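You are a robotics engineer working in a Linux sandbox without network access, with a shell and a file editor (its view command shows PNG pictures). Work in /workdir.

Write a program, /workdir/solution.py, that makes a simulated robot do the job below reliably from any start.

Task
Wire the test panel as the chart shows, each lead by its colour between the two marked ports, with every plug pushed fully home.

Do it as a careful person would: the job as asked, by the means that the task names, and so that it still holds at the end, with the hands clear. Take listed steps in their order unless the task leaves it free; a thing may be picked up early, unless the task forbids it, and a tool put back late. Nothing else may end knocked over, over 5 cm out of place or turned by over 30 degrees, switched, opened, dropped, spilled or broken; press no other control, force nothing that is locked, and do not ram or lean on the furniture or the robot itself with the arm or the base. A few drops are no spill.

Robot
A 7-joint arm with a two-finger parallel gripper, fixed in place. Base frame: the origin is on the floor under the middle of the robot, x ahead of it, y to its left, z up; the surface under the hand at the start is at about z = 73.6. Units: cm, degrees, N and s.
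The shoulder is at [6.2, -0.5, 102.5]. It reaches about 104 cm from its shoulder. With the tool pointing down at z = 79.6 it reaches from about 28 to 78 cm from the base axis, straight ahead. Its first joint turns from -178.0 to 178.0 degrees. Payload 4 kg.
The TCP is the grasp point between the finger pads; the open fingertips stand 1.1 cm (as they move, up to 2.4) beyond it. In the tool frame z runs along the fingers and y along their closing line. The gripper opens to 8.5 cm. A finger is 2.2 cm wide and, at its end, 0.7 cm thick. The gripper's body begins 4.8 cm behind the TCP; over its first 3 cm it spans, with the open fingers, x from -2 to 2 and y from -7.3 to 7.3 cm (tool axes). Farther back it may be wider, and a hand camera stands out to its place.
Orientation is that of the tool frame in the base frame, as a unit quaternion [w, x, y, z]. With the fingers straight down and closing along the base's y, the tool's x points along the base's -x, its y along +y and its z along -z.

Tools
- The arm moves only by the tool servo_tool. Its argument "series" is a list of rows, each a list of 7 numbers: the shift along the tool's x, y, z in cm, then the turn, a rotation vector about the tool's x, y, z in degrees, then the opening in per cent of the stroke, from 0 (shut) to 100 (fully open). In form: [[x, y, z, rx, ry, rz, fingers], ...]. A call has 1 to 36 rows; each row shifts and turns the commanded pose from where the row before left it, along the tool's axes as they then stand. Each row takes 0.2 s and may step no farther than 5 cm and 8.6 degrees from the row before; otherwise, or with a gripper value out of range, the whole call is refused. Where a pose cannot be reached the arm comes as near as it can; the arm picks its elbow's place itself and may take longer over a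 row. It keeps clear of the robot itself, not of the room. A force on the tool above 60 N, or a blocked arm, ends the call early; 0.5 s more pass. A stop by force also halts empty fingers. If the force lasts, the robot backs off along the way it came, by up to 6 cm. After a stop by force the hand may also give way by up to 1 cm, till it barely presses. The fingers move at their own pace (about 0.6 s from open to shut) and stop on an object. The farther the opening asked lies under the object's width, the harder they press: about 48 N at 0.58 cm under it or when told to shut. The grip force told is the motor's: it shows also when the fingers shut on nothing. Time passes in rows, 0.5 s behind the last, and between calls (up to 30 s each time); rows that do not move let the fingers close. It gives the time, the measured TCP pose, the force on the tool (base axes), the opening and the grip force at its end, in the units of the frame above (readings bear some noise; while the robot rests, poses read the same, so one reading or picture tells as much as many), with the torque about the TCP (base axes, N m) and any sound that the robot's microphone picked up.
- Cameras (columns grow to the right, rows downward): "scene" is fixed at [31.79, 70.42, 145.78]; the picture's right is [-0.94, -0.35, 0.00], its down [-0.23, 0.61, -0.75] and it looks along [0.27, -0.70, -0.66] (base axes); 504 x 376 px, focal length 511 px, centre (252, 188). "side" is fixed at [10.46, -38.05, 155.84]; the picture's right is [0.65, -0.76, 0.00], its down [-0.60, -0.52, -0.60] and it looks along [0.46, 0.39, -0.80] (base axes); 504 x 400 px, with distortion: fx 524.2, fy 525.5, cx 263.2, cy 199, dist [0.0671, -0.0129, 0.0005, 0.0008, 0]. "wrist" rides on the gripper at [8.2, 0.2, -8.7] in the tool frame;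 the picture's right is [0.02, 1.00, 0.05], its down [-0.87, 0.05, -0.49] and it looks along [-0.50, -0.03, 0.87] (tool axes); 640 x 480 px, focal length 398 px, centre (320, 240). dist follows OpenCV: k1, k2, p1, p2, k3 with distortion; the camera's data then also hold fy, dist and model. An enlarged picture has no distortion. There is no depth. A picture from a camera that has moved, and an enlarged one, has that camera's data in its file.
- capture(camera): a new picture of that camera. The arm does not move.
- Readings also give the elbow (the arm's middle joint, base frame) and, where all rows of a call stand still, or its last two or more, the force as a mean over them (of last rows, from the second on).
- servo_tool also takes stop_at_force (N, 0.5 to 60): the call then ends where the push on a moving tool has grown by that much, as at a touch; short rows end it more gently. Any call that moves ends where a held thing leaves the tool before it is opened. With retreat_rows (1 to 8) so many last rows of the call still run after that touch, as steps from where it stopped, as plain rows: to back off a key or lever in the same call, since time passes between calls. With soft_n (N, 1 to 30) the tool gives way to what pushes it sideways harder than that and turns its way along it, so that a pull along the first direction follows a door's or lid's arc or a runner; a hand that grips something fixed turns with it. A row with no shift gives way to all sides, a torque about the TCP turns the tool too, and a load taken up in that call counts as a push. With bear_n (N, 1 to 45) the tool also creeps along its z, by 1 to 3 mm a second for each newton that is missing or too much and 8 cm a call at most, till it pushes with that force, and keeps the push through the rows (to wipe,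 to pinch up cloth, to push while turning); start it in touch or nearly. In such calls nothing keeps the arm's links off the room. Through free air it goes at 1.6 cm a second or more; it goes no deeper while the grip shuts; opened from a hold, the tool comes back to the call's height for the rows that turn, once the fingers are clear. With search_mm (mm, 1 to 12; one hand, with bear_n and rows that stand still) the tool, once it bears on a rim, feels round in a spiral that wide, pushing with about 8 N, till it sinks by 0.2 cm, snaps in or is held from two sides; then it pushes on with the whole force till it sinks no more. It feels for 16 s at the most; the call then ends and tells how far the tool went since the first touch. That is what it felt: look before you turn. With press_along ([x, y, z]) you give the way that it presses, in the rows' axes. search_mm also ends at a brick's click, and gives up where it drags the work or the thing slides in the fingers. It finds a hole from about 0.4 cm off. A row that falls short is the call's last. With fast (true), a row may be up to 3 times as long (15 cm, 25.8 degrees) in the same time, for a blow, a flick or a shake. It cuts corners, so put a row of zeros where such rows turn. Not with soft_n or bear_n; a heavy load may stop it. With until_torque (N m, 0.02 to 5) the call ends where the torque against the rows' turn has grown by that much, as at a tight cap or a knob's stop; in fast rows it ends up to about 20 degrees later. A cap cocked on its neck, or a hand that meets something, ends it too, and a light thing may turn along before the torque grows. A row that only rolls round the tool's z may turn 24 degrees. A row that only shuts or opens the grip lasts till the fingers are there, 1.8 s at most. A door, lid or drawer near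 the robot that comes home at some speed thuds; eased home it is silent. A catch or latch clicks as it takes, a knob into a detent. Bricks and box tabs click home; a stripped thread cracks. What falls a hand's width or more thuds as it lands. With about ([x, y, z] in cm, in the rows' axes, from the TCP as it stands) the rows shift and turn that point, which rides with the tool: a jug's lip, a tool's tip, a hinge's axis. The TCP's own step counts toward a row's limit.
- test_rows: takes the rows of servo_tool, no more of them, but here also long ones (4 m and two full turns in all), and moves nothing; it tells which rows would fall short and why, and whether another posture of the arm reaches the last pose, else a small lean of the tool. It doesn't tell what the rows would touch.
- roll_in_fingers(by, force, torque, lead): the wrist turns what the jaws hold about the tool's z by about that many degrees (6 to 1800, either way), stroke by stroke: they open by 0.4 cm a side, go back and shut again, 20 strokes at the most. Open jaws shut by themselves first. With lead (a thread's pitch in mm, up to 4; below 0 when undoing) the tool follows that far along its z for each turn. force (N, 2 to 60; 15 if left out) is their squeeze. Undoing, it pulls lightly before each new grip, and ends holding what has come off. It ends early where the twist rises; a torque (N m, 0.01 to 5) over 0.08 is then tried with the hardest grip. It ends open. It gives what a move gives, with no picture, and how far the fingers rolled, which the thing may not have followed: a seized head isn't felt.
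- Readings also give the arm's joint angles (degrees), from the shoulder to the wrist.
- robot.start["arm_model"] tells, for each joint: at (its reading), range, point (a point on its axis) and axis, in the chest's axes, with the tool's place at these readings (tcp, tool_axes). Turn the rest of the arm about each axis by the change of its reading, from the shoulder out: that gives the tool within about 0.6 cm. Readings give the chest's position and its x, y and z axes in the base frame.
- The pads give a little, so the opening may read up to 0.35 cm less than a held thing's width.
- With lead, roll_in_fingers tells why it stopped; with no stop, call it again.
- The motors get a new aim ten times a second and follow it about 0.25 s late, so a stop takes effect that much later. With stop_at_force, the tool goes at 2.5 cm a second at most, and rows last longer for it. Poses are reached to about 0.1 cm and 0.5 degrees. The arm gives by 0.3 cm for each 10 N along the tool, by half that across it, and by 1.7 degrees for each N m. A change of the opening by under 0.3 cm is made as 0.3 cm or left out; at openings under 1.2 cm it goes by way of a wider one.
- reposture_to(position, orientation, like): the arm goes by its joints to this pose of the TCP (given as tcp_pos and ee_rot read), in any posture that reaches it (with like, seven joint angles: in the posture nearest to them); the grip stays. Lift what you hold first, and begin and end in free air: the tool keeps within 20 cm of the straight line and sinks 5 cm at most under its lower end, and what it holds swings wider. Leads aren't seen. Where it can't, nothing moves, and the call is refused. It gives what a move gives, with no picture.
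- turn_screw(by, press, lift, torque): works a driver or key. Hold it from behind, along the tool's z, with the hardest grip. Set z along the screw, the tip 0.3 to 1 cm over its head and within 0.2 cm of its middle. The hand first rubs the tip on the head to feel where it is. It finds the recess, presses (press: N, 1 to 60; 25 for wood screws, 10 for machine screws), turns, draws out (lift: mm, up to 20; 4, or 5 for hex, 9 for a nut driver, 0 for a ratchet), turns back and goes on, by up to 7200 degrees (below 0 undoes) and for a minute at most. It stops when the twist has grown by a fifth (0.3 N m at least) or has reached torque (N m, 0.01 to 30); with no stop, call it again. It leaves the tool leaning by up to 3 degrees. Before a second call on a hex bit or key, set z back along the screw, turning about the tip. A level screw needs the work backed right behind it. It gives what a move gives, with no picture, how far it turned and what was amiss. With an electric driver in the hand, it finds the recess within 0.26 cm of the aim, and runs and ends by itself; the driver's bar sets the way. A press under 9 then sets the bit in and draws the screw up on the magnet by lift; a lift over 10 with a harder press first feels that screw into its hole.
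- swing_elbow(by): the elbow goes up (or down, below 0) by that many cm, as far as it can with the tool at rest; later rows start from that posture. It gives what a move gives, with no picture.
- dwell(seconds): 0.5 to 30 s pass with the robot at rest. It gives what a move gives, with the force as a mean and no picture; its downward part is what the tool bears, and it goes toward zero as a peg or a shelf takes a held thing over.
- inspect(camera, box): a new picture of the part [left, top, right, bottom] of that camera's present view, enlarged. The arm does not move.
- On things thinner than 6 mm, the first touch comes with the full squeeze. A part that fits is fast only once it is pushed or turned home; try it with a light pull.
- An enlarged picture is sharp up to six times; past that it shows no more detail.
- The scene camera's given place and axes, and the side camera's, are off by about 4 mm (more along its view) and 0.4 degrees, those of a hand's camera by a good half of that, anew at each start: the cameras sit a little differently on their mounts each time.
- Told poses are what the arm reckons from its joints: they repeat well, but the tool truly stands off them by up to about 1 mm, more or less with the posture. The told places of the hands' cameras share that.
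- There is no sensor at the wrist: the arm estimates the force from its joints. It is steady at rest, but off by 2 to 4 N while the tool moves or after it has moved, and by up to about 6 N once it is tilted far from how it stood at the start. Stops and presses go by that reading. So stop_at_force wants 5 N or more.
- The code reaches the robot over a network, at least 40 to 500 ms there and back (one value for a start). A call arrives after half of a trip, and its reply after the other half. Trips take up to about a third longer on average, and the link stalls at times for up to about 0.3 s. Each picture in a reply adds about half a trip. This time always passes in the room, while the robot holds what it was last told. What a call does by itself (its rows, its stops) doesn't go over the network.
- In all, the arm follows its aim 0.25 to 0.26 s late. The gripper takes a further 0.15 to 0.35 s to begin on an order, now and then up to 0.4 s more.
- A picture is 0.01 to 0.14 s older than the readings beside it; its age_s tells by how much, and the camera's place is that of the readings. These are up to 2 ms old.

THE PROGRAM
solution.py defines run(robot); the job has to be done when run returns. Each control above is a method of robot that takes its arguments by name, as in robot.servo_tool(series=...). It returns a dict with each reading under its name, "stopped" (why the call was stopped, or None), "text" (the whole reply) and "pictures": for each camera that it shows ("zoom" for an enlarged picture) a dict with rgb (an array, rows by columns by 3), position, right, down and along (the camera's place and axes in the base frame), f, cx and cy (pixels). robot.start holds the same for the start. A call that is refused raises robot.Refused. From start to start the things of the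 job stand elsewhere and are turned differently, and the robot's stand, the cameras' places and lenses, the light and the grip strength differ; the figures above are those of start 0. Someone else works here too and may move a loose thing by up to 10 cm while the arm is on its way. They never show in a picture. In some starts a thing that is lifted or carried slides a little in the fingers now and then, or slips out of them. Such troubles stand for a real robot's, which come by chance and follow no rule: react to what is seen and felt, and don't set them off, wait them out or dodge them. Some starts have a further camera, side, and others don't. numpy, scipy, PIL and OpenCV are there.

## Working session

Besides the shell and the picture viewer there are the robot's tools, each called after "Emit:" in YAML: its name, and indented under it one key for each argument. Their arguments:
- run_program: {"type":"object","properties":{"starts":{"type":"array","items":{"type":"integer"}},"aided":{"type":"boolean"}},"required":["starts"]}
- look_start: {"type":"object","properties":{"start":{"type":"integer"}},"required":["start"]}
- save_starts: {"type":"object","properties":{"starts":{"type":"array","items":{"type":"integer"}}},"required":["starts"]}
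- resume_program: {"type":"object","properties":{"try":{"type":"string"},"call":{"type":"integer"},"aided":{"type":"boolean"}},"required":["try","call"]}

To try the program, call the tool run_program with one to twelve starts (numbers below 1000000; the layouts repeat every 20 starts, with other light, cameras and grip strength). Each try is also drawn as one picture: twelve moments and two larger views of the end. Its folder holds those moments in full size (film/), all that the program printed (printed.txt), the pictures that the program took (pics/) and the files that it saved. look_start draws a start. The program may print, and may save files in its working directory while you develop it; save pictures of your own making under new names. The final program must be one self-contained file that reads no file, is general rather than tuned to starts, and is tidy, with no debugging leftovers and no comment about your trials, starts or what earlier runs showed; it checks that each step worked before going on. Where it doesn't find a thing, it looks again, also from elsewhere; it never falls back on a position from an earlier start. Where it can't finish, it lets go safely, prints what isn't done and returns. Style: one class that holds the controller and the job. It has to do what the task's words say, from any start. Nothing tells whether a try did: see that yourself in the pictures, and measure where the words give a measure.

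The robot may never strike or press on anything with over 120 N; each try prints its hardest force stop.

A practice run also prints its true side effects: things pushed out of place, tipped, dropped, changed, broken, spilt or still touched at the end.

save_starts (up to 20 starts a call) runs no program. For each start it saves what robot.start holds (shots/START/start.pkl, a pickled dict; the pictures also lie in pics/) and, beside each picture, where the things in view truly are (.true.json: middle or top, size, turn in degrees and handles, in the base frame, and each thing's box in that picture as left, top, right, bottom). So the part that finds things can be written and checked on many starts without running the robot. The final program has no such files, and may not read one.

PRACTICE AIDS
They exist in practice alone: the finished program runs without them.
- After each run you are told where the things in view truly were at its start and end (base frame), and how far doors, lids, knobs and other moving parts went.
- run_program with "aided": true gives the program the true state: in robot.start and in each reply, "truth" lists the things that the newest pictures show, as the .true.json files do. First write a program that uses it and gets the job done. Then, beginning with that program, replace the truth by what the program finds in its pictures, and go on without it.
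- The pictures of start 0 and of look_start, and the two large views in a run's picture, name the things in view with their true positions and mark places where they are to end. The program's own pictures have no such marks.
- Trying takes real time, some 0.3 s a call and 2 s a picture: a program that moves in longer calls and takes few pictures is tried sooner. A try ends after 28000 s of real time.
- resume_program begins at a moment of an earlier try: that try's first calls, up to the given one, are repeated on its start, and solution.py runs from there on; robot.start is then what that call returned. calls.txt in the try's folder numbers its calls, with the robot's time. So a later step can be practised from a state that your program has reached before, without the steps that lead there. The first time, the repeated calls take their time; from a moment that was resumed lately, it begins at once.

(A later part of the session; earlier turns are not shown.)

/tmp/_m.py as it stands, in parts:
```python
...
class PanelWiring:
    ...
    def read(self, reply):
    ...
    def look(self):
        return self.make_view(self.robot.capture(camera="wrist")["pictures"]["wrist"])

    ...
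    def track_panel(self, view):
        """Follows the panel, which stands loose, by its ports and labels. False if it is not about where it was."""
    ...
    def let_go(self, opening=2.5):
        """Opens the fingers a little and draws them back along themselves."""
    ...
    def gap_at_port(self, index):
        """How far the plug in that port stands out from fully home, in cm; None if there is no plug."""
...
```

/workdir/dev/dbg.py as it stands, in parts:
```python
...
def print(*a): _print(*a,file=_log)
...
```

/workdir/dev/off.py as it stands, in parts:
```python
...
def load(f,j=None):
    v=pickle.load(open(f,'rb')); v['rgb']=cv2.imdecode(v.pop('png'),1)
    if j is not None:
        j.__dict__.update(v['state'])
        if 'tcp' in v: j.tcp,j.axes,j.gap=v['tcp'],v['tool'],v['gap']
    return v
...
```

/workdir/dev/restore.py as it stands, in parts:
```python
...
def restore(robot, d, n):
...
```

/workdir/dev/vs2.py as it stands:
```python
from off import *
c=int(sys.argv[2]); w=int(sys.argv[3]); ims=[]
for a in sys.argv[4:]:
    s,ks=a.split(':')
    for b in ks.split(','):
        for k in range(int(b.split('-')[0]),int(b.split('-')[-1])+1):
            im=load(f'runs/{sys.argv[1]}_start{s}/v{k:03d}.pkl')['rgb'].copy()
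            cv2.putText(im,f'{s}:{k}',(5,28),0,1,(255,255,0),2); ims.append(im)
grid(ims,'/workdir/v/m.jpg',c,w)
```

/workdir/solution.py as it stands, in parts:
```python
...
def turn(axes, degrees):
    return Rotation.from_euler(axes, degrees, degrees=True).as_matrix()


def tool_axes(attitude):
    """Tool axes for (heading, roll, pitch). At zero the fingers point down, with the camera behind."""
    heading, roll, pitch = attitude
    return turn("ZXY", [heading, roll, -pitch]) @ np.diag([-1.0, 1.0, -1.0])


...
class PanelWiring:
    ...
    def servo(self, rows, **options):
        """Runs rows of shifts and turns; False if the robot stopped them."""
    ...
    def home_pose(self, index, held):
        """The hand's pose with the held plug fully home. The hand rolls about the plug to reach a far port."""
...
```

```bash
cd /workdir && ./br2 runs/014_start45 runs/015_start41 runs/014_start41 runs/015_start79 runs/015_start77 | cut -c1-400
```

```text
##### runs/014_start45
 survey 42 0.015 chart8
ok3 ok0 ok2 ok1 r4 c146 v35: s4 ex-red shift [-1. -9.] 8 G(0.4,-0.0)
r5 c164 v39: POSTURE s4 ex-red shift [ -1. -11.] 8 G(0.4,-0.1)
r6 c183 v43: s4 ex-red shift [ -1. -13.] 9 G(0.4,0.0)
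r7 c201 v47: s4 OOR ex-blue P(4 n8 max9) ok4
ok7 r9 c266 v58: s2 ex-red shift [-4. -6.] 8
r10 c282 v61: s2 ex-red G(0.5,0.1) SLID64 [-0.4  0.  -0.2 -5.2] H65(0.1,0.1,0.1,3) P(5 n10 max11) ok5
r11 c319 v67: s1 ex-red shift [-12.   5.] 7 G(0.4,-0.0)
r12 c337 v70: s1 ex-red shift [-12.   5.] 7 G(0.4,-0.0)
r13 c355 v73: s1 ex-red shift [-12.   5.] 8 G(0.4,0.0)
r14 c373 v76: s1 ex-red shift [-12.   5.] 8 G(0.4,0.1)
r15 c391 v79: s1 ex-red shift [-12.   5.] 8 G(0.4,0.1)
r16 c409 v82: s1 ex-red shift [-12.   5.] 8 G(0.4,-0.0)
r17 c422 v85: s1 ex-red shift [-12.   5.] 9 G(0.4,-0.0)
r18 c440 v88: s1 ex-red shift [-12.   5.] 9 G(0.4,0.0)
r19 c458 v91: s1 ex-red shift [-12.   5.] 9 G(0.4,0.0)
r20 c476 v94: s1 ex-red shift [-12.   5.] 9 G(0.4,0.0)
r21 c489 v97: s1 ex-red shift [-12.   5.] 10 G(0.4,0.0)
r22 c507 v100: s1 ex-red shift [-12.   5.] 10 G(0.4,0.0) HEARD:pop
r23 c525 v103: s2 ex-red G(0.6,0.2) P(6 n8 max11) ok6 ok0 ok1 ok2 ok3 ok4 gap5=1.38/0.15 ok6 ok7
ok5 ALLOK
##### runs/015_start41
 survey 37 0.016 chart8
ok2 r1 c56 v22: s1 ex-white shift [-5.  4.] 2
r2 c72 v25: s1 ex-white shift [ 2. 10.] 1
ok1 r4 c116 v33: s6 ex-black G(0.4,0.3) P(3 n4 max6) ok3
ok0 ok5 ok6 r8 c244 v61: s2 ex-blue G(0.1,0.5)
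r9 c264 v68: POSTURE s2 ex-blue shift [5. 0.] 2
ok4 r11 c325 v84: s1 ex-blue shift [ 8. -4.] 6 G(0.4,0.0)
r12 c357 v95: POSTURE s1 ex-blue G(0.8,0.0) P(7 n4 max4 end0.6 NO) T! T(0.6,0.1,1.0) gap7=0.35/1.0 P(7 n5 max4 end0.7 NO) T! T(0.5,-0.0,1.0) gap7=0.33/1.0 P(7 n5 max4 end0.6 NO) T! T(0.4,0.1,0.7) gap7=0.07/1.0 ok0 ok1 ok2 ok3 ok4 ok5 ok6 gap7=0.07/1.0 P(7 n2 max4) T(0.2,0.0,0.3) ok7 END [0, 1, 2, 3, 4, 5, 6, 7] real 1470.8121259212494
##### runs/014_start41
 survey 36 0.018 chart8
ok2 r1 c55 v22: s1 ex-white shift [-5.  4.] 2
r2 c71 v25: s1 ex-white shift [-3.  9.] 1
ok1 r4 c117 v33: s6 ex-black G(0.4,0.3) P(3 n5 max6) ok3
r5 c156 v42: s1 ex-black G(0.5,0.3) P(0 n2 max3) ok0
ok5 ok6 r8 c247 v61: s2 ex-blue G(0.1,0.5)
r9 c267 v68: POSTURE s2 ex-blue shift [5. 0.] 2
ok4 r11 c328 v84: s1 OOR OOR ex-blue shift [10.  1.] 2 OOR OOR OOR OOR OOR G(0.2,4.6)
r12 c359 v95: POSTURE s1 OOR OOR ex-blue G(0.5,0.1) P(7 n5 max11) ok7
ALLOK
##### runs/015_start79
 survey 41 0.014 chart8
ok5 ok6 r2 c85 v24: s6 ex-white G(0.4,-0.0) P(2 n5 max9) ok2
r3 c116 v30: s1 ex-white SLID33 [ 0.   0.  -0.1  4.8] P(1 n4 max6) ok1
ok4 r5 c177 v41: s1 ex-blue shift [6. 2.] 3
ok7 r7 c238 v57: s2 ex-black
r8 c251 v60: s2 ex-black SLID63 [ 0.2 -0.   0.2  5. ] UNFIT FAIL 1.2 None gap3=0.63/0.11
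r9 c275 v65: s2 ex-black P(3 n4 max8) gap3=0.03/0.87
r10 c303 v70: s1 ex-black shift [ -5. -12.] 3 covered G(0.4,0.0) TUG
r11 c323 v74: POSTURE s1 ex-black shift [ -5. -12.] 4 covered G(1.2,0.1) TUG
r12 c346 v79: s1 ex-black shift [-1. -8.] 7 covered G(1.4,0.0) TUG
r13 c364 v82: s1 ex-black shift [-3. -4.] 3 covered G(1.7,1.1)
r14 c376 v85: s1 ex-black shift [-6. -2.] 2 covered G(1.8,0.2)
r15 c392 v88: s1 ex-black NOPORT91 FAIL 1.2 None T! T(-0.6,-0.1,0.8) gap0=0.59/0.16
ok0 ALLOK
##### runs/015_start77
 survey 36 0.025 chart8
r0 c20 v13: s8 ex-white shift [-4.  3.] 2
r1 c40 v17: s8 ex-white G(0.6,0.1) P(2 n8 max11) ok2
r2 c75 v23: s1 ex-white shift [-6.  5.] 2
r3 c91 v26: s1 ex-white UNFIT FAIL 1.2 None gap1=0.20/0.11
ok1 ok3 ok0 r7 c210 v47: s4 ex-red shift [ 2. -6.] 3
r8 c228 v51: POSTURE s4 ex-red P(5 n10 max10) ok5
r9 c265 v57: s1 ex-red shift [2. 6.] 4
r10 c281 v60: s1 ex-red shift [2. 5.] 2
r11 c297 v63: s1 ex-red G(0.7,-0.0) P(6 n8 max13) ok6
r12 c329 v68: s2 ex-blue shift [4. 3.] 2
ok4 r14 c377 v76: s1 ex-blue G(0.5,-0.0) P(7 n8 max9) ok7
ALLOK
```

```bash
cd /workdir && ls runs/014_start45 | grep -v '^v[0-9]' ; ls runs | grep -v start | head; ls dev | tr '\n' ' '; grep -nE "push|^gap|^track" runs/014_start45/log.txt | cut -c1-110 | head -60
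```

```text
calls.txt
film
film.png
log.txt
pics
printed.txt
solution.py
a_head.py b_arm.py base.py brief.py c_panel.py charts.py col.py dbg.py e1.py e2.py e_plugs.py ed.py exams.py f_grip.py full.py g_plugin.py gv.py mont.py mounts.py off.py pushes.py restore.py t1.py t2.py t3.py tri.py truth.py vs.py vs2.py x1.py 56:  push black 3 [-0.667 -0.001  0.004 -0.691 -0.4   21.   ] 4.1 False
58:  push black 3 [-0.486  0.009  0.034 -0.     4.1   21.   ] 4.9 False
60:  push black 3 [-0.377  0.027  0.044 -1.431  3.8   21.   ] 6.1 False
62:  push black 3 [-0.099  0.003  0.034 -1.25   2.9   21.   ] 5.1 True
64:  push black 3 [ 0.042  0.006  0.034 -0.313  3.3   21.   ] 6.1 True
71:track (0.5,) 9 True [-0.022 -0.007 -0.019] -0.0005405648694392085
72:gap 3 black -0.059 0.97 0.0027720183883435112 ('TRUE', array([ 0.05, -0.02,  0.05, -0.94, -0.06,  0.  ]))
101:  push black 0 [-0.55   0.011  0.021 -0.493 -0.1   21.   ] 2.4 False
103:  push black 0 [-0.433 -0.02   0.011 -0.839  0.5   21.   ] 4.4 False
105:  push black 0 [-0.336  0.006  0.011 -0.362  1.    21.   ] 5.8 False
107:  push black 0 [-0.04  -0.006  0.011  1.463 -0.7   21.   ] 3.4 True
109:  push black 0 [ 0.112 -0.011  0.041  0.542  0.6   21.   ] 5.9 True
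116:track (0.5,) 3 True [-0.016  0.006  0.002] -0.0924610873364351
117:gap 0 black -0.054 0.81 0.023506921803267744 ('TRUE', array([ 0.13,  0.04,  0.05,  2.33, -0.04,  0.  ]))
147:  push white 2 [-0.754 -0.004  0.069  1.187 -0.2   21.   ] -2.2 False
149:  push white 2 [-0.602 -0.009  0.059  0.704  1.8   21.   ] 1.8 False
151:  push white 2 [-0.48   0.052  0.069  1.503  2.4   21.   ] 5.5 False
153:  push white 2 [-0.238  0.002  0.039  1.343  0.2   21.   ] 2.9 False
155:  push white 2 [-0.166 -0.007  0.059  0.085  1.4   21.   ] 7.9 False
157:  push white 2 [-0.126  0.     0.059 -0.354  1.5   21.   ] 5.1 False
159:  push white 2 [ 0.125  0.012  0.059  0.647  2.1   21.   ] 6.4 True
161:  push white 2 [ 0.268  0.006  0.019  0.072  3.2   21.   ] 6.2 True
168:track (0.5,) 8 True [0.028 0.001 0.011] 0.06712608542039256
169:gap 2 white -0.062 1.0 0.005962232464819195 ('TRUE', array([ 0.12,  0.05,  0.06, -0.61,  0.01,  0.  ]))
197:  push white 1 [-0.913  0.02   0.005 -0.545  0.8   21.   ] 3.9 False
199:  push white 1 [-0.61   0.03   0.015 -0.69   0.9   21.   ] -0.7 False
201:  push white 1 [-0.497  0.018  0.035  1.1    0.8   21.   ] 1.9 False
203:  push white 1 [-0.383  0.007  0.025  0.161  1.    21.   ] 6.3 False
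205:  push white 1 [-0.11   0.012  0.045 -2.533  0.8   21.   ] 3.0 False
207:  push white 1 [ 0.08   0.023  0.015 -0.084  2.8   21.   ] 3.5 True
209:  push white 1 [ 0.098  0.037  0.035 -2.487  4.    21.   ] 8.8 True
216:track (0.5,) 4 True [0.057 0.027 0.001] -0.004964015499027141
217:gap 1 white -0.017 0.99 0.004772399470603261 ('TRUE', array([ 0.09,  0.04,  0.06,  0.18, -0.03,  1.  ]))
321:  push blue 4 [-1.006 -0.029 -0.054 -1.762  1.2   21.   ] 4.5 False
323:  push blue 4 [-0.641 -0.028 -0.054 -0.871 -0.4   21.   ] -0.2 False
325:  push blue 4 [-0.583 -0.069 -0.034 -0.873  0.9   21.   ] 3.4 False
327:  push blue 4 [-0.468 -0.03  -0.034 -2.008  0.8   21.   ] 4.1 False
329:  push blue 4 [-0.384 -0.046 -0.044 -1.007  1.3   21.   ] 7.2 False
331:  push blue 4 [ 0.013 -0.061 -0.004 -1.253  2.    21.   ] 5.1 False
333:  push blue 4 [ 0.171 -0.034 -0.024 -0.513  3.1   21.   ] 6.1 True
335:  push blue 4 [ 0.186 -0.062 -0.014 -2.472  4.3   21.   ] 9.3 True
342:track (0.5,) 6 True [ 0.059 -0.018  0.003] 0.03699588728287928
343:gap 4 blue -0.023 1.0 0.00768024584838356 ('TRUE', array([ 0.02,  0.04,  0.07,  8.19, -0.05,  1.  ]))
371:  push blue 7 [-0.76  -0.014 -0.026 -1.069 -0.6   21.   ] -0.9 False
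373:  push blue 7 [-0.64  -0.005 -0.006 -1.578  0.7   21.   ] 2.8 False
375:  push blue 7 [-0.543  0.022 -0.016 -2.088  0.7   21.   ] 2.8 False
377:  push blue 7 [-0.449  0.007 -0.006 -0.098  1.8   21.   ] 5.5 False
379:  push blue 7 [-0.234 -0.008 -0.026 -0.148  0.9   21.   ] 5.1 False
381:  push blue 7 [ 0.028  0.005 -0.006 -2.236  1.5   21.   ] 4.9 True
383:  push blue 7 [ 0.049 -0.001  0.004 -1.331  1.4   21.   ] 9.2 True
390:track (0.5,) 3 True [ 0.027 -0.014 -0.003] 0.04614604476653028
391:gap 7 blue -0.041 0.98 0.0162602083676866 ('TRUE', array([ 0.12,  0.  ,  0.06,  4.87, -0.05,  1.  ]))
447:  push red 5 [-1.219  0.037 -0.002 -0.525  0.9   21.   ] 0.7 False
449:  push red 5 [-1.037  0.037 -0.012  2.206  0.7   21.   ] 3.2 False
451:  push red 5 [-0.918  0.057  0.018  1.975  0.8   21.   ] 2.8 False
453:  push red 5 [-0.591  0.04  -0.022  0.939  0.    21.   ] 2.9 False
455:  push red 5 [-0.501  0.045  0.018  3.39   0.1   21.   ] 4.6 False
457:  push red 5 [-0.384  0.014  0.038  1.845 -1.1   21.   ] 4.8 False
459:  push red 5 [-0.305  0.027  0.028  1.995  1.7   21.   ] 6.9 False
461:  push red 5 [-0.07   0.015 -0.072  1.272 -0.6   21.   ] 7.0 False
```

```bash
cd /workdir && diff <(sed -n '/def twist_strokes/,/def plug_in/p' runs/014_start45/solution.py) <(sed -n '/def twist_strokes/,/def plug_in/p' runs/015_start45/solution.py); sed -n 86,117p runs/014_start45/log.txt | cut -c1-190; echo; sed -n 88,124p runs/015_start45/log.txt | cut -c1-190
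```

```text
22c22
<         short, push, stalled = pin_length, -self.force @ inward, False
---
>         short, push, stalled = (home - self.tcp) @ inward, -self.force @ inward, False
25c25
<             feed = np.clip((7.0 + 0.5 * cycle - push) / 20.0, 0.1 * seated, 0.25) / len(strokes)
---
>             feed = np.clip((7.0 + 0.5 * cycle - push) / 20.0, 0.1 * seated, 0.25 if short > 0.65 else 0.14)
27c27
<             self.servo([*(np.r_[feed * axis, stroke * axis] for stroke in strokes), *np.zeros((2, 6))],
---
>             self.servo([*(np.r_[feed / len(strokes) * axis, stroke * axis] for stroke in strokes), *np.zeros((2, 6))],
grip {'cost': 0.0, 'place': array([41.412, -1.688, 75.609]), 'attitude': array([104.694,   0.   ,   0.367]), 'opening': 2.373480375651905, 'point': array([41.409, -1.677, 73.811]), 'width': 
  . t162.9 [41.47 -1.74 75.6 ] [104.9   0.1   0.3] F [ 0.3 -1.4  1.1] gap 1.36 26.5 J [ -45   62  -68  122 -105  -58   38]  
  . t164.9 [41.44 -1.71 78.15] [104.9   0.1   0.2] F [ 0.8 -0.2 -1.8] gap 1.36 26.7 J [ -46   59  -71  122 -110  -59   40]  
  . t169.2 [42.83  0.25 85.57] [104.8  -0.3   0.5] F [-0.1 -1.6 -1.3] gap 1.36 26.5 J [ -47   53  -80  116 -122  -66   46]  
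  . t186.1 [60.19 36.39 85.55] [-9.3  7.8 -0.2] F [-0.1 -2.3 -1.2] gap 1.36 26.9 J [  14   60  -46   58 -144  -68  -60]  
  . t189.1 [65.07 35.54 85.65] [-9.8  7.9 -0.2] F [-0.2 -0.4  1.4] gap 1.36 26.3 J [  15   65  -45   45 -144  -75  -54]  
  . t192.7 [66.08 35.37 79.12] [-9.3  8.4  0. ] F [-0.1  0.1  1.3] gap 1.36 26.8 J [  14   70  -45   47 -142  -68  -54]  
  view 22 call 67
  # fit [-0.129 -0.03  -0.013 -0.117] 0.74 [-0.171 -0.031  0.034  0.286] 0.75
held black 22 [-0.987 -0.03   1.776 -0.092] ('TRUE', array([-0.02, -0.06,  0.06, -1.3 , -0.09,  0.  ]))
  # port 0 [(array([-0.027,  0.014]), 0.7023193)]
  . t195.3 [66.78 35.31 79.1 ] [-9.3  7.7  0.3] F [ 1.7 -0.5 -0.5] gap 1.36 26.5 J [  15   71  -44   44 -142  -70  -53]  
  . t196.5 [66.6  35.26 79.1 ] [-9.8  8.  -0.2] F [-0.1 -0.3 -1.5] gap 1.36 26.8 J [  14   71  -44   44 -142  -70  -53]  
  . t199.2 [67.35 35.2  79.08] [-9.7  8.  -0.2] F [-1.6 -1.6  0. ] gap 1.36 26.6 J [  15   72  -45   42 -142  -71  -52] stopped in row 9: the force on the tool changed by as much a 
  . t204.8 [67.52 35.15 79.13] [-9.5  7.8  0.2] F [-2.4 -0.1 -0.1] gap 1.36 27.5 J [  15   72  -45   42 -141  -72  -52]  
  push black 0 [-0.55   0.011  0.021 -0.493 -0.1   21.   ] 2.4 False
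  . t210.5 [67.63 35.1  79.12] [-9.5  7.8  0. ] F [-4.5 -0.1  0.5] gap 1.36 27.0 J [  15   72  -44   41 -142  -72  -51]  
  push black 0 [-0.433 -0.02   0.011 -0.839  0.5   21.   ] 4.4 False
  . t216.1 [67.73 35.11 79.12] [-9.6  7.8 -0.1] F [-5.8  0.6  1. ] gap 1.36 27.1 J [  15   72  -44   40 -143  -72  -51]  
  push black 0 [-0.336  0.006  0.011 -0.362  1.    21.   ] 5.8 False
  . t221.7 [68.02 35.05 79.12] [-9.4  7.7  0.1] F [-3.1  2.  -0.7] gap 1.36 26.7 J [  16   72  -43   40 -143  -72  -50]  ['heard: snap']
  push black 0 [-0.04  -0.006  0.011  1.463 -0.7   21.   ] 3.4 True
  . t227.2 [68.17 35.02 79.15] [-9.8  8.  -0.3] F [-5.7  1.5  0.6] gap 1.36 26.8 J [  16   72  -43   39 -144  -73  -50]  
  push black 0 [ 0.112 -0.011  0.041  0.542  0.6   21.   ] 5.9 True
  . t228.5 [68.16 35.02 79.15] [-9.8  8.  -0.1] F [-1.8  2.2 -0.3] gap 1.36 26.8 J [  15   72  -43   39 -144  -72  -50]  
  . t230.4 [68.08 34.98 79.13] [-9.8  8.  -0.1] F [-0.2 -0.7  0.1] gap 2.52 0.1 J [  15   72  -43   40 -144  -72  -50]  
  . t232.1 [67.98 34.58 82.16] [-9.8  8.2 -0. ] F [ 0.9 -0.6 -0.4] gap 2.52 0.0 J [  15   70  -44   40 -144  -74  -50]  
  . t233.4 [66.2  33.59 86.53] [-9.8  8.1  0.1] F [-0.1 -0.4  0. ] gap 2.52 0.0 J [  13   64  -45   45 -145  -75  -52]  
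  . t235.5 [68.76 33.15 90.41] [-9.3  0.2 12. ] F [-0.3 -0.1 -1.1] gap 8.53 0.0 J [  20   61  -39   43 -137  -77  -56]  
  view 23 call 81
track (0.5,) 3 True [-0.016  0.006  0.002] -0.0924610873364351
gap 0 black -0.054 0.81 0.023506921803267744 ('TRUE', array([ 0.13,  0.04,  0.05,  2.33, -0.04,  0.  ]))

  . t169.0 [41.68 -1.8  75.65] [98.2  0.2  0.3] F [ 0.  -1.8  1. ] gap 2.36 0.1 J [ -42   56  -60  122 -110  -50   35]  
grip {'cost': 0.01005979209684301, 'place': array([41.663, -1.746, 75.597]), 'attitude': array([98.145,  0.   ,  0.578]), 'opening': 2.3734703678083875, 'point': array([41.661, -1.728, 73.79
  . t171.2 [41.68 -1.82 75.68] [98.2  0.2  0.3] F [ 0.2 -1.7  1.2] gap 1.36 26.7 J [ -42   56  -60  122 -110  -50   35]  
  . t173.2 [41.7  -1.86 78.19] [98.2  0.2  0.3] F [-0.2 -1.1 -1.8] gap 1.36 26.7 J [ -44   54  -64  121 -114  -52   38]  
  . t177.3 [43.02  0.33 85.6 ] [98.2  0.1  0.3] F [ 0.  -1.7 -1.3] gap 1.36 26.6 J [ -45   48  -73  115 -127  -61   45]  
  . t194.3 [60.28 36.34 85.61] [-9.6  7.9 -0.3] F [ 0.7 -1.1  0.2] gap 1.36 26.8 J [  15   59  -40   58 -149  -67  -58]  
  . t197.3 [65.13 35.58 85.56] [-9.6  7.9 -0.3] F [-1.2 -1.7 -0.3] gap 1.36 26.5 J [  16   64  -40   45 -149  -74  -52]  
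  . t200.8 [66.23 35.29 79.17] [-9.6  7.9 -0.3] F [ 1.8 -0.6  1.2] gap 1.36 26.8 J [  15   69  -40   46 -147  -68  -52]  
  view 22 call 68
  # fit [-0.128  0.02  -0.037  1.054] 0.73 [-0.173  0.016  0.004  1.947] 0.74
held black 22 [-1.005  0.02   1.842  1.371] None
  # port 0 [(array([0.006, 0.031]), 0.7202124)]
  . t203.4 [66.87 35.18 79.19] [-9.1 10.4 -1.3] F [ 0.  -0.9 -0.6] gap 1.36 26.6 J [  14   70  -41   45 -148  -68  -49]  
  . t206.1 [67.46 35.19 79.17] [-9.1 10.4 -1.3] F [-0.7 -0.8 -0.7] gap 1.36 26.6 J [  14   71  -41   42 -148  -69  -48] stopped in row 9: the force on the tool changed by as much a 
  . t211.7 [67.63 35.1  79.17] [-9.2 10.2 -1.4] F [-2.  -0.5 -1.6] gap 1.36 27.5 J [  14   72  -43   41 -147  -70  -48]  
  push black 0 [-0.571  0.06   0.004 -0.823 -1.6   21.   ] 1.9 False
  . t217.2 [67.83 35.06 79.15] [-9.3 10.2 -1.4] F [-1.  -0.1  1. ] gap 1.36 27.0 J [  14   72  -42   41 -147  -70  -48]  
  push black 0 [-0.367  0.054 -0.016 -0.264  1.    21.   ] 1.0 False
  . t222.8 [68.07 35.03 79.14] [-9.1 10.  -1.4] F [-0.7  0.1  0.3] gap 1.36 27.1 J [  15   72  -41   40 -148  -71  -47]  
  push black 0 [-0.126  0.064 -0.026 -0.017  0.3   21.   ] 0.7 False
  . t228.4 [68.24 34.98 79.13] [-9.  10.2 -1. ] F [0.6 1.2 0.8] gap 1.36 26.7 J [  14   72  -41   40 -148  -70  -47]  
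  push black 0 [ 0.05   0.042 -0.036  1.283  0.8   21.   ] -0.4 False
  . t233.9 [68.51 34.96 79.15] [-9.1 10.  -1.3] F [-1.4  0.6 -0.4] gap 1.36 26.8 J [  14   73  -44   38 -145  -72  -47]  
  push black 0 [ 0.32   0.067 -0.016  0.361 -0.4   21.   ] 1.5 False
  . t239.5 [68.65 34.92 79.17] [-9.3 10.3 -1.2] F [-1.1  0.5  1. ] gap 1.36 26.5 J [  14   73  -44   38 -146  -72  -47]  
  push black 0 [ 0.464  0.051  0.004  0.312  1.    21.   ] 1.2 False
  . t245.1 [68.88 34.92 79.14] [-9.2  9.9 -1.4] F [-0.6  1.  -0.8] gap 1.36 26.7 J [  15   73  -43   36 -146  -73  -46]  
  push black 0 [ 0.691  0.089 -0.026  0.887 -0.8   21.   ] 0.8 False
  . t246.3 [68.87 34.92 79.15] [-9.2  9.9 -1.3] F [-0.2  0.3 -0.3] gap 1.36 26.6 J [  15   73  -43   37 -146  -73  -46]  
  . t248.3 [68.86 34.91 79.15] [-9.2 10.4 -1.1] F [ 0.5  0.3 -0.7] gap 2.52 0.0 J [  14   73  -43   38 -146  -72  -47]  
  . t250.0 [68.89 34.36 82.14] [-9.2 10.4 -1.1] F [ 0.3 -0.2  0.4] gap 2.52 0.0 J [  14   71  -44   37 -146  -74  -46]  
  . t251.6 [67.09 33.35 86.51] [-9.3 10.2 -1.1] F [ 1.1 -1.4 -0.4] gap 2.52 0.0 J [  12   65  -43   42 -149  -76  -48]  
  . t253.8 [68.89 33.17 90.32] [-9.5  0.  11.7] F [ 0.2 -0.9 -0.3] gap 8.53 0.1 J [  21   61  -36   41 -140  -77  -54]  
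  view 23 call 83
track (0.5,) 0 False [0. 0. 0.] 0.0
track (3.5, 0.5) 5 True [ 0.732 -0.029  0.013] -1.3465942575300982
gap 0 black 0.597 0.3 -0.21475526119526478 None
```

```bash
cd /workdir && ./py dev/vs2.py 015 3 520 45:22,23,33,34,111,112 ; grep -n "^survey" runs/01[45]_start45/log.txt; sed -n 40,75p runs/015_start45/log.txt | grep -E "held|port|fit" ; sed -n 40,75p runs/014_start45/log.txt | grep -E "held|port|fit"
```

```text
runs/014_start45/log.txt:22:survey 42 0.014949083673647046 [66.07   8.858 73.141] -9.466982835536012 1.0565273936089006 [-0.116  0.2   -0.202  0.109 -0.142 -0.075]
runs/015_start45/log.txt:22:survey 41 0.017011105769721094 [66.088  8.855 73.12 ] -9.446870355803071 1.0565188024747751 [-0.121  0.194 -0.178  0.11  -0.149 -0.101]
  # fit [ 0.036  0.009 -0.004  0.911] 0.72 [-0.065  0.     0.139  4.102] 0.78
held black 17 [-0.883  0.     1.89   4.301] None
  # port 3 [(array([ 0.005, -0.02 ]), 0.7347522)]
  # fit [-0.037 -0.006 -0.01   0.608] 0.8 [-0.09  -0.009  0.055  1.132] 0.8
held black 17 [-0.782 -0.006  1.73   0.646] ('TRUE', array([ 0.05,  0.05, -0.01, -2.06,  0.28,  0.  ]))
  # port 3 [(array([0.003, 0.02 ]), 0.7419101)]
```

View /workdir/v/m.jpg

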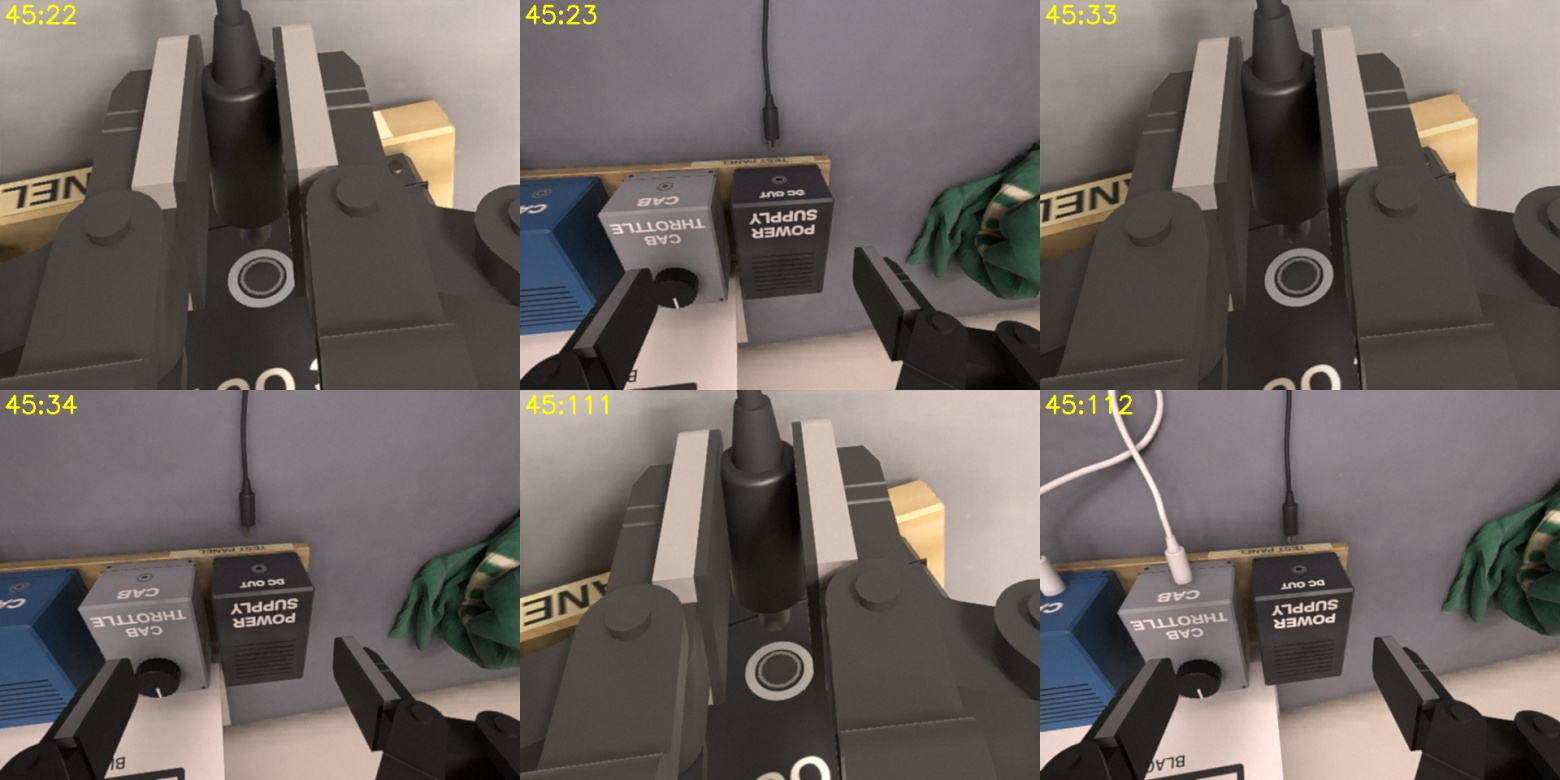

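```bash
cd /workdir && cat dev/restore.py dev/x1.py mkx; grep -E "^(EASY|FULL)_REACH" runs/014_start45/solution.py; sed -n 66,80p runs/015_start45/calls.txt | cut -c1-300; sed -n 775,850p runs/015_start45/log.txt | grep -vE "^  \. " | cut -c1-150
```

```text
def _load(d, n):
    w = _pk.load(open('/workdir/%s/v%03d.pkl' % (d, n), 'rb')); w['rgb'] = cv2.imdecode(w['png'], 1); return w
def restore(robot, d, n):
    j = Dbg.__new__(Dbg); r = Tap(robot)
    start = dict(robot.start)
    if 'wrist' not in start.get('pictures', {}): start.update(r.capture(camera='wrist'))
    if 'arm_model' not in start: start['arm_model'] = _pk.load(open('/workdir/shots/0/start.pkl', 'rb'))['arm_model']
    r.start = start
    j.__init__(r)
    k = next(k for k in range(8, 30) if _load(d, k)['state']['mount_error'].any() and np.abs(_load(d, k)['state']['mount_error']).max() > 0.01)
    j.__dict__.update({a: b for a, b in _load(d, k)['state'].items() if a in ('origin', 'heading', 'scale', 'mount_error')})
    views = [j.corrected(_load(d, i), j.mount_error) for i in range(k - 8, k)]
    inward = turn("z", j.heading)[:, 0]
    for index, y in enumerate(PORT_Y):
        lines = [j.port(index) - view["eye"] for view in views]
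        for best in np.argsort([-(line @ inward) / (line @ line) for line in lines]):
            label = j.face_picture(views[best], (y, LABEL_Z), (50, 18))
            if not np.isnan(label).any():
                j.labels[index] = label
                break
    j.__dict__.update({a: b for a, b in _load(d, n)['state'].items() if a != 'attitude'})
    return j
def run(robot):
    j = restore(robot, 'runs/011_start8', 61)
    held = np.array([-0.765, -0.032, 1.834, 0.291])
    home, att = j.home_pose(7, held); R = turn('z', j.heading); inward = R[:, 0]
    def show(t): _print(t, (j.tcp - home) @ R, j.force @ R, j.snapped)
    show('start')
    for k in range(8):
        pin = inward @ j.axes
        step = 0.08 if -j.force @ inward < 6.5 else 0.0
        rows = [[*(step * pin), 0, 0, 0]] + [[0, 0, 0, *(5 * s * pin)] for s in [1] * 3 + [-1] * 6 + [1] * 6 + [-1] * 6 + [1] * 3] + [[0] * 6] * 2
        j.servo(rows, about=held[:3].tolist()); show('twist')
        if j.snapped: break
    j.let_go()
    o, h = j.port(7), j.heading
    _print('gap', j.gap_at_port(7), (j.port(7) - o) @ R)
#!/bin/bash
cd /workdir; cat dev/[a-z]_*.py dev/dbg.py dev/restore.py dev/$1.py > solution.py; python3 -m py_compile solution.py; date
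EASY_REACH = 69.0
FULL_REACH = 72.0
66 197.3 s servo_tool
67 200.8 s servo_tool
68 201.3 s inspect
69 203.4 s servo_tool
70 206.1 s servo_tool
71 211.7 s servo_tool
72 217.2 s servo_tool
73 222.8 s servo_tool
74 228.4 s servo_tool
75 233.9 s servo_tool
76 239.5 s servo_tool
77 245.1 s servo_tool
78 246.3 s servo_tool
79 248.3 s servo_tool
80 250.0 s servo_tool
  # port 7 [(array([-0.014,  0.004]), 0.78567797)]
  push blue 7 [-0.718  0.021  0.059 -2.799  1.1   21.   ] 3.0 False
  push blue 7 [-0.545 -0.003  0.049 -1.698  1.    21.   ] 3.5 False
  push blue 7 [-0.201 -0.01   0.049 -2.738  0.8   21.   ] 1.6 False
  push blue 7 [-0.055 -0.011  0.059 -3.597  1.7   21.   ] 2.8 False
  push blue 7 [ 0.069 -0.008  0.069 -2.556  0.9   21.   ] 4.7 False
  push blue 7 [ 0.325  0.002  0.049 -1.451  1.7   21.   ] 3.3 False
  push blue 7 [ 0.519  0.014  0.039 -2.148  0.    21.   ] 4.0 False
  view 126 call 556
track (0.5,) 0 False [0. 0. 0.] 0.0
track (3.5, 0.5) 3 True [ 0.384 -0.148 -0.002] 1.2604516009626412
gap 7 blue 0.437 1.0 0.07655658213805339 None
grip {'cost': 0, 'place': array([ 60.154, -17.079,  79.044]), 'attitude': array([-14.364,  -0.   ,  -0.   ]), 'opening': 2.8, 'width': 1.3734741199184
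  push blue 7 [-0.361  0.009 -0.064 -0.567  2.3   21.   ] 5.8 False
  push blue 7 [-0.298  0.004 -0.084  0.299  1.    21.   ] 2.9 False
  push blue 7 [-0.147 -0.019 -0.024  0.923  2.    21.   ] 4.1 False
  push blue 7 [ 0.076 -0.045 -0.024  0.97   0.9   21.   ] 4.3 False
  push blue 7 [ 0.26  -0.039 -0.014  1.268  1.6   21.   ] 3.1 False
  push blue 7 [ 0.423 -0.069 -0.024  0.51   0.7   21.   ] 4.1 False
  push blue 7 [ 0.668 -0.099 -0.024  0.215  1.2   21.   ] 4.8 False
  view 127 call 573
track (0.5,) 0 False [0. 0. 0.] 0.0
track (3.5, 0.5) 3 True [ 0.308 -0.217 -0.001] 0.8715196283781381
gap 7 blue 0.433 1.0 0.059827743171155134 None
grip {'cost': 0, 'place': array([ 60.846, -17.433,  79.043]), 'attitude': array([-13.493,  -0.   ,  -0.   ]), 'opening': 2.8, 'width': 1.3734739194377
  push blue 7 [-0.357  0.001  0.057 -0.891  1.6   21.   ] 3.3 False
  push blue 7 [-0.149 -0.052  0.047  0.825  1.5   21.   ] 5.1 False
  push blue 7 [ 0.055 -0.044  0.047 -0.373  2.4   21.   ] 6.7 False
  push blue 7 [ 0.224 -0.065  0.087  0.832  0.3   21.   ] 0.8 False
  push blue 7 [ 0.297 -0.068  0.087 -0.867  2.2   21.   ] 3.2 False
  push blue 7 [ 0.513 -0.068  0.087  0.121  1.8   21.   ] 5.1 False
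```

```bash
cd /workdir && cat > dev/xbase.py <<'E'
class Exp:
    def __init__(s, robot, d, n, index, held):
        s.j = j = restore(robot, d, n); s.index = index; s.held = np.array(held, float)
        j.opening = 0.0
        s.home, s.att = j.home_pose(index, s.held); s.R = turn('z', j.heading); s.inward = s.R[:, 0]
        s.p0 = None; s.show('start', True)
    def state(s):
        j = s.j
        T = j.robot.capture(camera='wrist')['truth']
        P = [x for x in T if 'panel' in x['name']][0]
        L = [x for x in T if x['name'] == j.wiring[s.index] + ' patch plug']
        c = min((np.array(x['centre']) for x in L), key=lambda c: np.linalg.norm(c - j.tcp)) if L else j.tcp * np.nan
        pc = np.array(P.get('centre', P.get('top')), float)
        if s.p0 is None: s.p0 = pc, P['yaw']
        port = pc + turn('z', P['yaw'] - s.p0[1]) @ (j.port(s.index) - s.p0[0])
        return 'panel', ((port - j.port(s.index)) @ s.R).round(2), 'plug', ((c - j.port(s.index)) @ s.R).round(2)
    def show(s, t, look=False):
        j = s.j
        _print(t, ((j.tcp + j.axes @ s.held[:3] - s.home - tool_axes(s.att) @ s.held[:3]) @ s.R).round(2), 'F', (j.force @ s.R).round(1), j.attitude[1:].round(), 'SNAP' * j.snapped, (j.stopped or '')[:18], *(s.state() if look else ()))
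    def go(s, rows, look=False, tag='', **kw):
        j = s.j; M = s.R.T @ j.axes
        out = []
        for x, y, z, r in rows:
            out.append([*(np.array([x, y, z]) @ M), *(r * M[0])]); M = M @ Rotation.from_rotvec(r * M[0], degrees=True).as_matrix()
        j.servo(out, about=s.held[:3].tolist(), **kw); s.show(tag, look)
Z = [(0, 0, 0, 0)] * 2
E
cat > mkx <<'E'
#!/bin/bash
cd /workdir; cat dev/[a-z]_*.py dev/dbg.py dev/restore.py dev/xbase.py dev/$1.py > solution.py; python3 -m py_compile solution.py; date
E
cat > dev/x1.py <<'E'
def run(robot):
    e = Exp(robot, 'runs/015_start45', 127, 7, [-0.8, 0, 1.7, 0])
    for k in range(9):
        e.go([(0.1, 0, 0, 0)] + Z, k % 3 == 2, 'push')
    e.go([(-0.3, 0, 0, 0)] + Z, True, 'back')
    for r in (6, 6, -6, -6, -6, -6, 6, 6):
        e.go([(0, 0, 0, r)] + Z, False, 'twist')
    e.show('', True)
    for k in range(5):
        e.go([(0, 0, -0.1, 0)] + Z, k == 4, 'down')
    for k in range(9):
        e.go([(0.1, 0, 0, 0)] + Z, k % 3 == 2, 'push')
E
./mkx x1; python3 -c "
import json;print([x for x in json.load(open('/workdir/shots/0/pics/000_scene.true.json')) if 'panel' in x['name']][:1])" 2>&1 | cut -c1-600
```

```text
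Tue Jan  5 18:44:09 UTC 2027
Traceback (most recent call last):
  File "<string>", line 2, in <module>
    import json;print([x for x in json.load(open('/workdir/shots/0/pics/000_scene.true.json')) if 'panel' in x['name']][:1])
                                                                                                             ~^^^^^^^^
TypeError: string indices must be integers, not 'str'
```

Emit:
resume_program:
  try: "015_start45"
  call: 560
  aided: true

```text
start 45: the program ran to its end; ended at 1571 s after 43 calls; force stops 0; side effects: blue patch lead a is still touched; picture: runs/016_start45/film.png
truly, at the start (base frame, cm): black patch lead middle [45.5, -16.2, 73.5]; black patch plug middle [44.5, -4.6, 73.8], turned -172.0 degrees; black patch plug middle [51.6, -1.8, 73.8], turned 166.0 degrees; white patch lead middle [49.8, -21.7, 73.5]; white patch plug middle [51.6, -11.7, 73.8], turned 154.0 degrees; white patch plug middle [54.6, -13.9, 73.8], turned 155.0 degrees; red patch lead middle [53.2, 3.1, 73.6]; red patch plug middle [46.6, 7.7, 73.8], turned -140.0 degrees; red patch plug middle [44.0, 6.7, 73.8], turned -121.0 degrees; blue patch lead middle [34.4, -9.9, 73.5]; blue patch plug middle [32.6, 1.3, 73.8], turned -155.0 degrees; blue patch plug middle [39.1, 4.2, 73.8], turned 127.0 degrees; test panel middle [72.1, 7.8, 77.6], turned -99.0 degrees
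truly, at the end (base frame, cm): black patch lead middle [59.4, 26.0, 74.0]; black patch plug middle [72.7, 34.0, 73.8], turned 71.0 degrees; black patch plug middle [69.0, 10.2, 77.3], turned 73.0 degrees; white patch lead middle [64.6, 23.2, 75.3]; white patch plug middle [70.3, 14.9, 77.3], turned 77.0 degrees; white patch plug middle [72.4, 24.3, 77.3], turned 77.0 degrees; red patch lead middle [54.0, 2.3, 74.6]; red patch plug middle [47.7, 1.0, 73.8], turned -21.0 degrees; red patch plug middle [67.1, 0.7, 77.3], turned 77.0 degrees; blue patch lead middle [56.7, -7.4, 75.4]; blue patch plug middle [62.4, -17.8, 77.3], turned 66.0 degrees; blue patch plug middle [68.2, 5.4, 77.3], turned 76.0 degrees; test panel middle [75.9, 6.2, 77.6], turned -103.0 degrees; wiring chart middle [92.0, 2.4, 87.2], turned -103.0 degrees
start [-0.42  0.01 -0.06] F [-0.4 -0.4  1. ] [-0. -0.]   panel [0. 0. 0.] plug [-1.74 -0.   -0.04]
push [-0.42  0.01 -0.06] F [-2.5  0.2  1.8] [-0. -0.]  
push [-0.41  0.02 -0.05] F [-5.1 -0.3  2.3] [-0. -0.]  
push [-0.31 -0.01 -0.06] F [-5.7 -0.1  1.5] [-0. -0.]   panel [0.1  0.02 0.  ] plug [-1.52 -0.05 -0.04]
push [-0.31 -0.01 -0.06] F [-5.4 -0.2  1.2] [-0. -0.]  
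push [-0.2  -0.04 -0.05] F [-6.1 -0.5  1.8] [-0. -0.]  
push [-0.05 -0.04 -0.06] F [-6.5 -0.3  1.4] [-0. -0.]   panel [0.19 0.05 0.  ] plug [-1.3  -0.1  -0.04]
push [ 0.15 -0.05 -0.07] F [-5.   0.1  0. ] [-0. -0.]  
push [ 0.15 -0.06 -0.06] F [-7.   0.7  0.6] [-0. -0.]  
push [ 0.28 -0.07 -0.06] F [-5.9 -0.2  0.7] [-0. -0.]   panel [ 0.32 -0.02  0.  ] plug [-0.98 -0.12 -0.04]
back [ 0.29 -0.07 -0.07] F [ 0.9 -0.1 -0.5] [-0.  0.]   panel [ 0.32 -0.02  0.  ] plug [-0.98 -0.12 -0.04]
twist [ 0.2  -0.07 -0.08] F [ 2.8 -1.2  0.3] [6. 0.]  
twist [ 0.17 -0.06 -0.07] F [-0.7 -2.   0.3] [12. -0.]  
twist [ 0.14 -0.09 -0.08] F [-1.1 -2.1  1.3] [ 6. -0.]  
twist [ 0.19 -0.06 -0.09] F [ 0.8 -2.5  0.7] [-0.  0.]  
twist [ 0.16 -0.1  -0.07] F [-0.3 -2.4  0.9] [-6.  0.]  
twist [ 0.16 -0.06 -0.1 ] F [-1.6 -3.1  0.8] [-12.   0.]  
twist [ 0.17 -0.08 -0.08] F [-2.  -3.1  0.4] [-6.  0.]  
twist [ 0.15 -0.06 -0.06] F [-0.9 -2.5  0.6] [-0. -0.]  
 [ 0.15 -0.06 -0.06] F [-0.9 -2.5  0.6] [-0. -0.]   panel [ 0.32 -0.02  0.  ] plug [-1.11 -0.05 -0.04]
down [ 0.15 -0.07 -0.06] F [-0.9 -1.   2.5] [-0. -0.]  
down [ 0.16 -0.06 -0.07] F [-2.6 -1.6  4.7] [-0.  0.]  
down [ 0.16 -0.06 -0.08] F [-2.4 -1.4  4.7] [-0.  0.]  
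down [ 0.16 -0.07 -0.09] F [-2.2 -0.9  6. ] [-0.  0.]  
down [ 0.15 -0.07 -0.1 ] F [-3.8 -1.8  8.1] [-1.  0.]   panel [ 0.32 -0.02  0.  ] plug [-1.11 -0.05 -0.04]
push [ 0.17 -0.07 -0.1 ] F [-5.4 -1.4  8.6] [-0.  0.]  
push [ 0.28 -0.07 -0.12] F [-5.5 -1.2  8.8] [-1.  0.]  
push [ 0.28 -0.07 -0.12] F [-5.4 -1.   8.5] [-1.  0.]   panel [ 0.78 -0.13  0.  ] plug [-0.98 -0.12 -0.04]
push [ 0.42 -0.1  -0.15] F [-6.6 -2.   9.5] [-1.  0.]  
push [ 0.51 -0.09 -0.17] F [-6.9 -2.6  8.9] [-1.  0.]  
push [ 0.67 -0.09 -0.17] F [-7.  -2.2  8.4] [-1.  0.]   panel [ 0.97 -0.08  0.  ] plug [-0.57 -0.12 -0.04]
push [ 0.67 -0.09 -0.17] F [-6.9 -1.8  8.4] [-1.  0.]  
push [ 0.86 -0.1  -0.17] F [-6.2 -1.1  7.8] [-1.  0.]  
push [ 1.   -0.11 -0.16] F [-6.9 -0.6  9. ] [-1.  0.]   panel [ 1.16 -0.03  0.  ] plug [-0.26 -0.14 -0.04]
```

```bash
cd /workdir && python3 - <<'E'
s=open('dev/xbase.py').read()
a=s.index('    def state(s):'); b=s.index('    def show(')
s=s[:a]+'''    def state(s):
        j = s.j
        if s.p0 is None: s.p0 = j.port(s.index)
        ok = j.track_panel(j.look())
        d = (j.port(s.index) - s.p0) @ s.R
        x = ((j.tcp + j.axes @ s.held[:3] - s.home - tool_axes(s.att) @ s.held[:3]) @ s.R)[0]
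        return 'panel', ok, d[:2].round(2), 'gap', round(d[0] - x, 2)
'''+s[b:]
open('dev/xbase.py','w').write(s)
E
cat > dev/x1.py <<'E'
def run(robot):
    e = Exp(robot, 'runs/015_start45', 127, 7, [-0.8, 0, 1.7, 0])
    e.go([(0.1, 0, 0, 0)] * 2 + Z, True, 'push')
    for k in range(2):
        e.j.read(robot.dwell(seconds=10)); e.show('dwell', True)
    e.go([(0.1, 0, 0, 0)] * 2 + Z, True, 'push')
    for k in range(2):
        e.j.read(robot.dwell(seconds=10)); e.show('dwell', True)
    tw = [(0, 0, 0, r) for r in [2] * 6 + [-2] * 12 + [2] * 6]
    for k in range(4):
        e.go([(0.03, 0, 0, 0)] + tw + Z, True, 'slowtwist')
    tw = [(0, 0, 0, r) for r in [4] * 7 + [-4] * 14 + [4] * 7]
    for k in range(3):
        e.go([(0.05, 0, 0, 0)] + tw + Z, True, 'bigtwist')
    e.go([(-0.3, 0, 0, 0)] * 2 + Z, True, 'back')
    e.go([(1.0, 0, 0, 0)] + Z, True, 'jab')
E
./mkx x1
```

```text
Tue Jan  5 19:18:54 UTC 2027
```

Emit:
resume_program:
  try: "015_start45"
  call: 560

```text
start 45: the program ran to its end; ended at 1626 s after 32 calls; force stops 0; side effects: blue patch lead a is still touched; picture: runs/017_start45/film.png
truly, at the start (base frame, cm): black patch lead middle [45.5, -16.2, 73.5]; black patch plug middle [44.5, -4.6, 73.8], turned -172.0 degrees; black patch plug middle [51.6, -1.8, 73.8], turned 166.0 degrees; white patch lead middle [49.8, -21.7, 73.5]; white patch plug middle [51.6, -11.7, 73.8], turned 154.0 degrees; white patch plug middle [54.6, -13.9, 73.8], turned 155.0 degrees; red patch lead middle [53.2, 3.1, 73.6]; red patch plug middle [46.6, 7.7, 73.8], turned -140.0 degrees; red patch plug middle [44.0, 6.7, 73.8], turned -121.0 degrees; blue patch lead middle [34.4, -9.9, 73.5]; blue patch plug middle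 [32.6, 1.3, 73.8], turned -155.0 degrees; blue patch plug middle [39.1, 4.2, 73.8], turned 127.0 degrees; test panel middle [72.1, 7.8, 77.6], turned -99.0 degrees
truly, at the end (base frame, cm): black patch lead middle [59.3, 26.1, 74.0]; black patch plug middle [72.7, 34.0, 73.8], turned 71.0 degrees; black patch plug middle [68.8, 10.4, 77.3], turned 72.0 degrees; white patch lead middle [64.6, 23.4, 75.3]; white patch plug middle [70.2, 15.0, 77.3], turned 76.0 degrees; white patch plug middle [72.4, 24.3, 77.3], turned 77.0 degrees; red patch lead middle [53.6, 2.5, 74.6]; red patch plug middle [47.4, 1.0, 73.8], turned -18.0 degrees; red patch plug middle [66.8, 0.8, 77.3], turned 76.0 degrees; blue patch lead middle [56.3, -7.3, 75.5]; blue patch plug middle [61.9, -17.6, 77.3], turned 75.0 degrees; blue patch plug middle [68.0, 5.5, 77.3], turned 76.0 degrees; test panel middle [75.6, 6.2, 77.6], turned -103.0 degrees; wiring chart middle [91.8, 2.5, 87.2], turned -103.0 degrees
start [-0.42  0.01 -0.06] F [-0.4 -0.4  1. ] [-0. -0.]   panel False [0. 0.] gap 0.42
push [-0.42  0.02 -0.05] F [-5.2 -0.5  2.3] [-0. -0.]   panel False [0. 0.] gap 0.42
dwell [-0.41  0.03 -0.06] F [-4.7 -0.1  2.2] [-0. -0.]   panel False [0. 0.] gap 0.41
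dwell [-0.4   0.04 -0.06] F [-4.8 -0.3  2.1] [-0. -0.]   panel False [0. 0.] gap 0.4
push [-0.31  0.02 -0.07] F [-5.6 -0.1  1.5] [-0. -0.]   panel False [0. 0.] gap 0.31
dwell [-0.3   0.02 -0.07] F [-5.4 -0.   1.1] [-0. -0.]   panel False [0. 0.] gap 0.3
dwell [-0.3   0.02 -0.08] F [-5.5  0.   1.2] [-0. -0.]   panel False [0. 0.] gap 0.3
slowtwist [-0.15 -0.   -0.08] F [-2.1  1.1 -0.3] [-0. -0.]   panel False [0. 0.] gap 0.15
slowtwist [-0.03  0.   -0.05] F [-3.7  0.3  0.5] [-0. -0.]   panel False [0. 0.] gap 0.03
slowtwist [ 0.   -0.   -0.04] F [-3.6 -0.1 -0.2] [-0. -0.]   panel False [0. 0.] gap -0.0
slowtwist [ 0.02 -0.   -0.04] F [-4.1  0.7 -0.1] [-0. -0.]   panel False [0. 0.] gap -0.02
bigtwist [ 0.08 -0.06 -0.05] F [-4.1 -0.   0.8] [-0.  0.]   panel False [0. 0.] gap -0.08
bigtwist [ 0.12 -0.05 -0.05] F [-3.1  0.1  0. ] [-0. -0.]   panel False [0. 0.] gap -0.12
bigtwist [ 0.12 -0.04 -0.07] F [-3.9  0.   0.6] [-0. -0.]   panel False [0. 0.] gap -0.12
back [-0.15 -0.03 -0.07] F [ 2.9 -1.3  0.5] [-0.  0.]   panel False [0. 0.] gap 0.15
jab [ 0.46 -0.06 -0.06] F [-5.  -1.7  1.5] [-0. -0.]   panel False [0. 0.] gap -0.46
```

```bash
cd /workdir && python3 - <<'E'
s=open('dev/xbase.py').read()
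a=s.index('        for x, y, z, r in rows:'); b=s.index('        j.servo(out')
s=s[:a]+'''        for row in rows:
            row = np.r_[row, 0, 0][:6]
            out.append([*(row[:3] @ M), *(row[3:] @ M)]); M = M @ Rotation.from_rotvec(row[3:] @ M, degrees=True).as_matrix()
'''+s[b:].replace('about=s.held[:3].tolist()','about=(s.held[:3] - [ahead, 0, 0]).tolist()')
s=s.replace("tag='', **kw","tag='', ahead=0.0, **kw")
open('dev/xbase.py','w').write(s)
E
cat > dev/x1.py <<'E'
def run(robot):
    e = Exp(robot, 'runs/015_start45', 127, 7, [-0.8, 0, 1.7, 0]); j = e.j
    wave = [1] * 3 + [-1] * 6 + [1] * 6 + [-1] * 6 + [1] * 3
    def until(n, rows, tag, **kw):
        for k in range(n):
            if not j.snapped: e.go(rows + Z, False, tag, **kw)
    until(1, [(0.1, 0, 0, 0)], 'push')
    until(3, [(0.004, 0, 0, 0, 0, 2 * r) for r in wave], 'yaw', ahead=2.3)
    until(3, [(0.004, 0, 0, 0, 2 * r, 0) for r in wave], 'pitch', ahead=2.3)
    until(2, [(0, 0, -0.25, 0)] * 2, 'down')
    until(5, [(0.004, 0, 0, 4 * r) for r in wave], 'twist')
    e.go([(0, 0, float(np.clip((j.force[2] - 1) / 16, 0, 1)), 0)] + Z, False, 'up')
    j.let_go()
    o = j.port(7)
    _print('gap', j.gap_at_port(7), (j.port(7) - o) @ e.R)
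E
./mkx x1
```

```text
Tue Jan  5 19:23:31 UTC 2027
```

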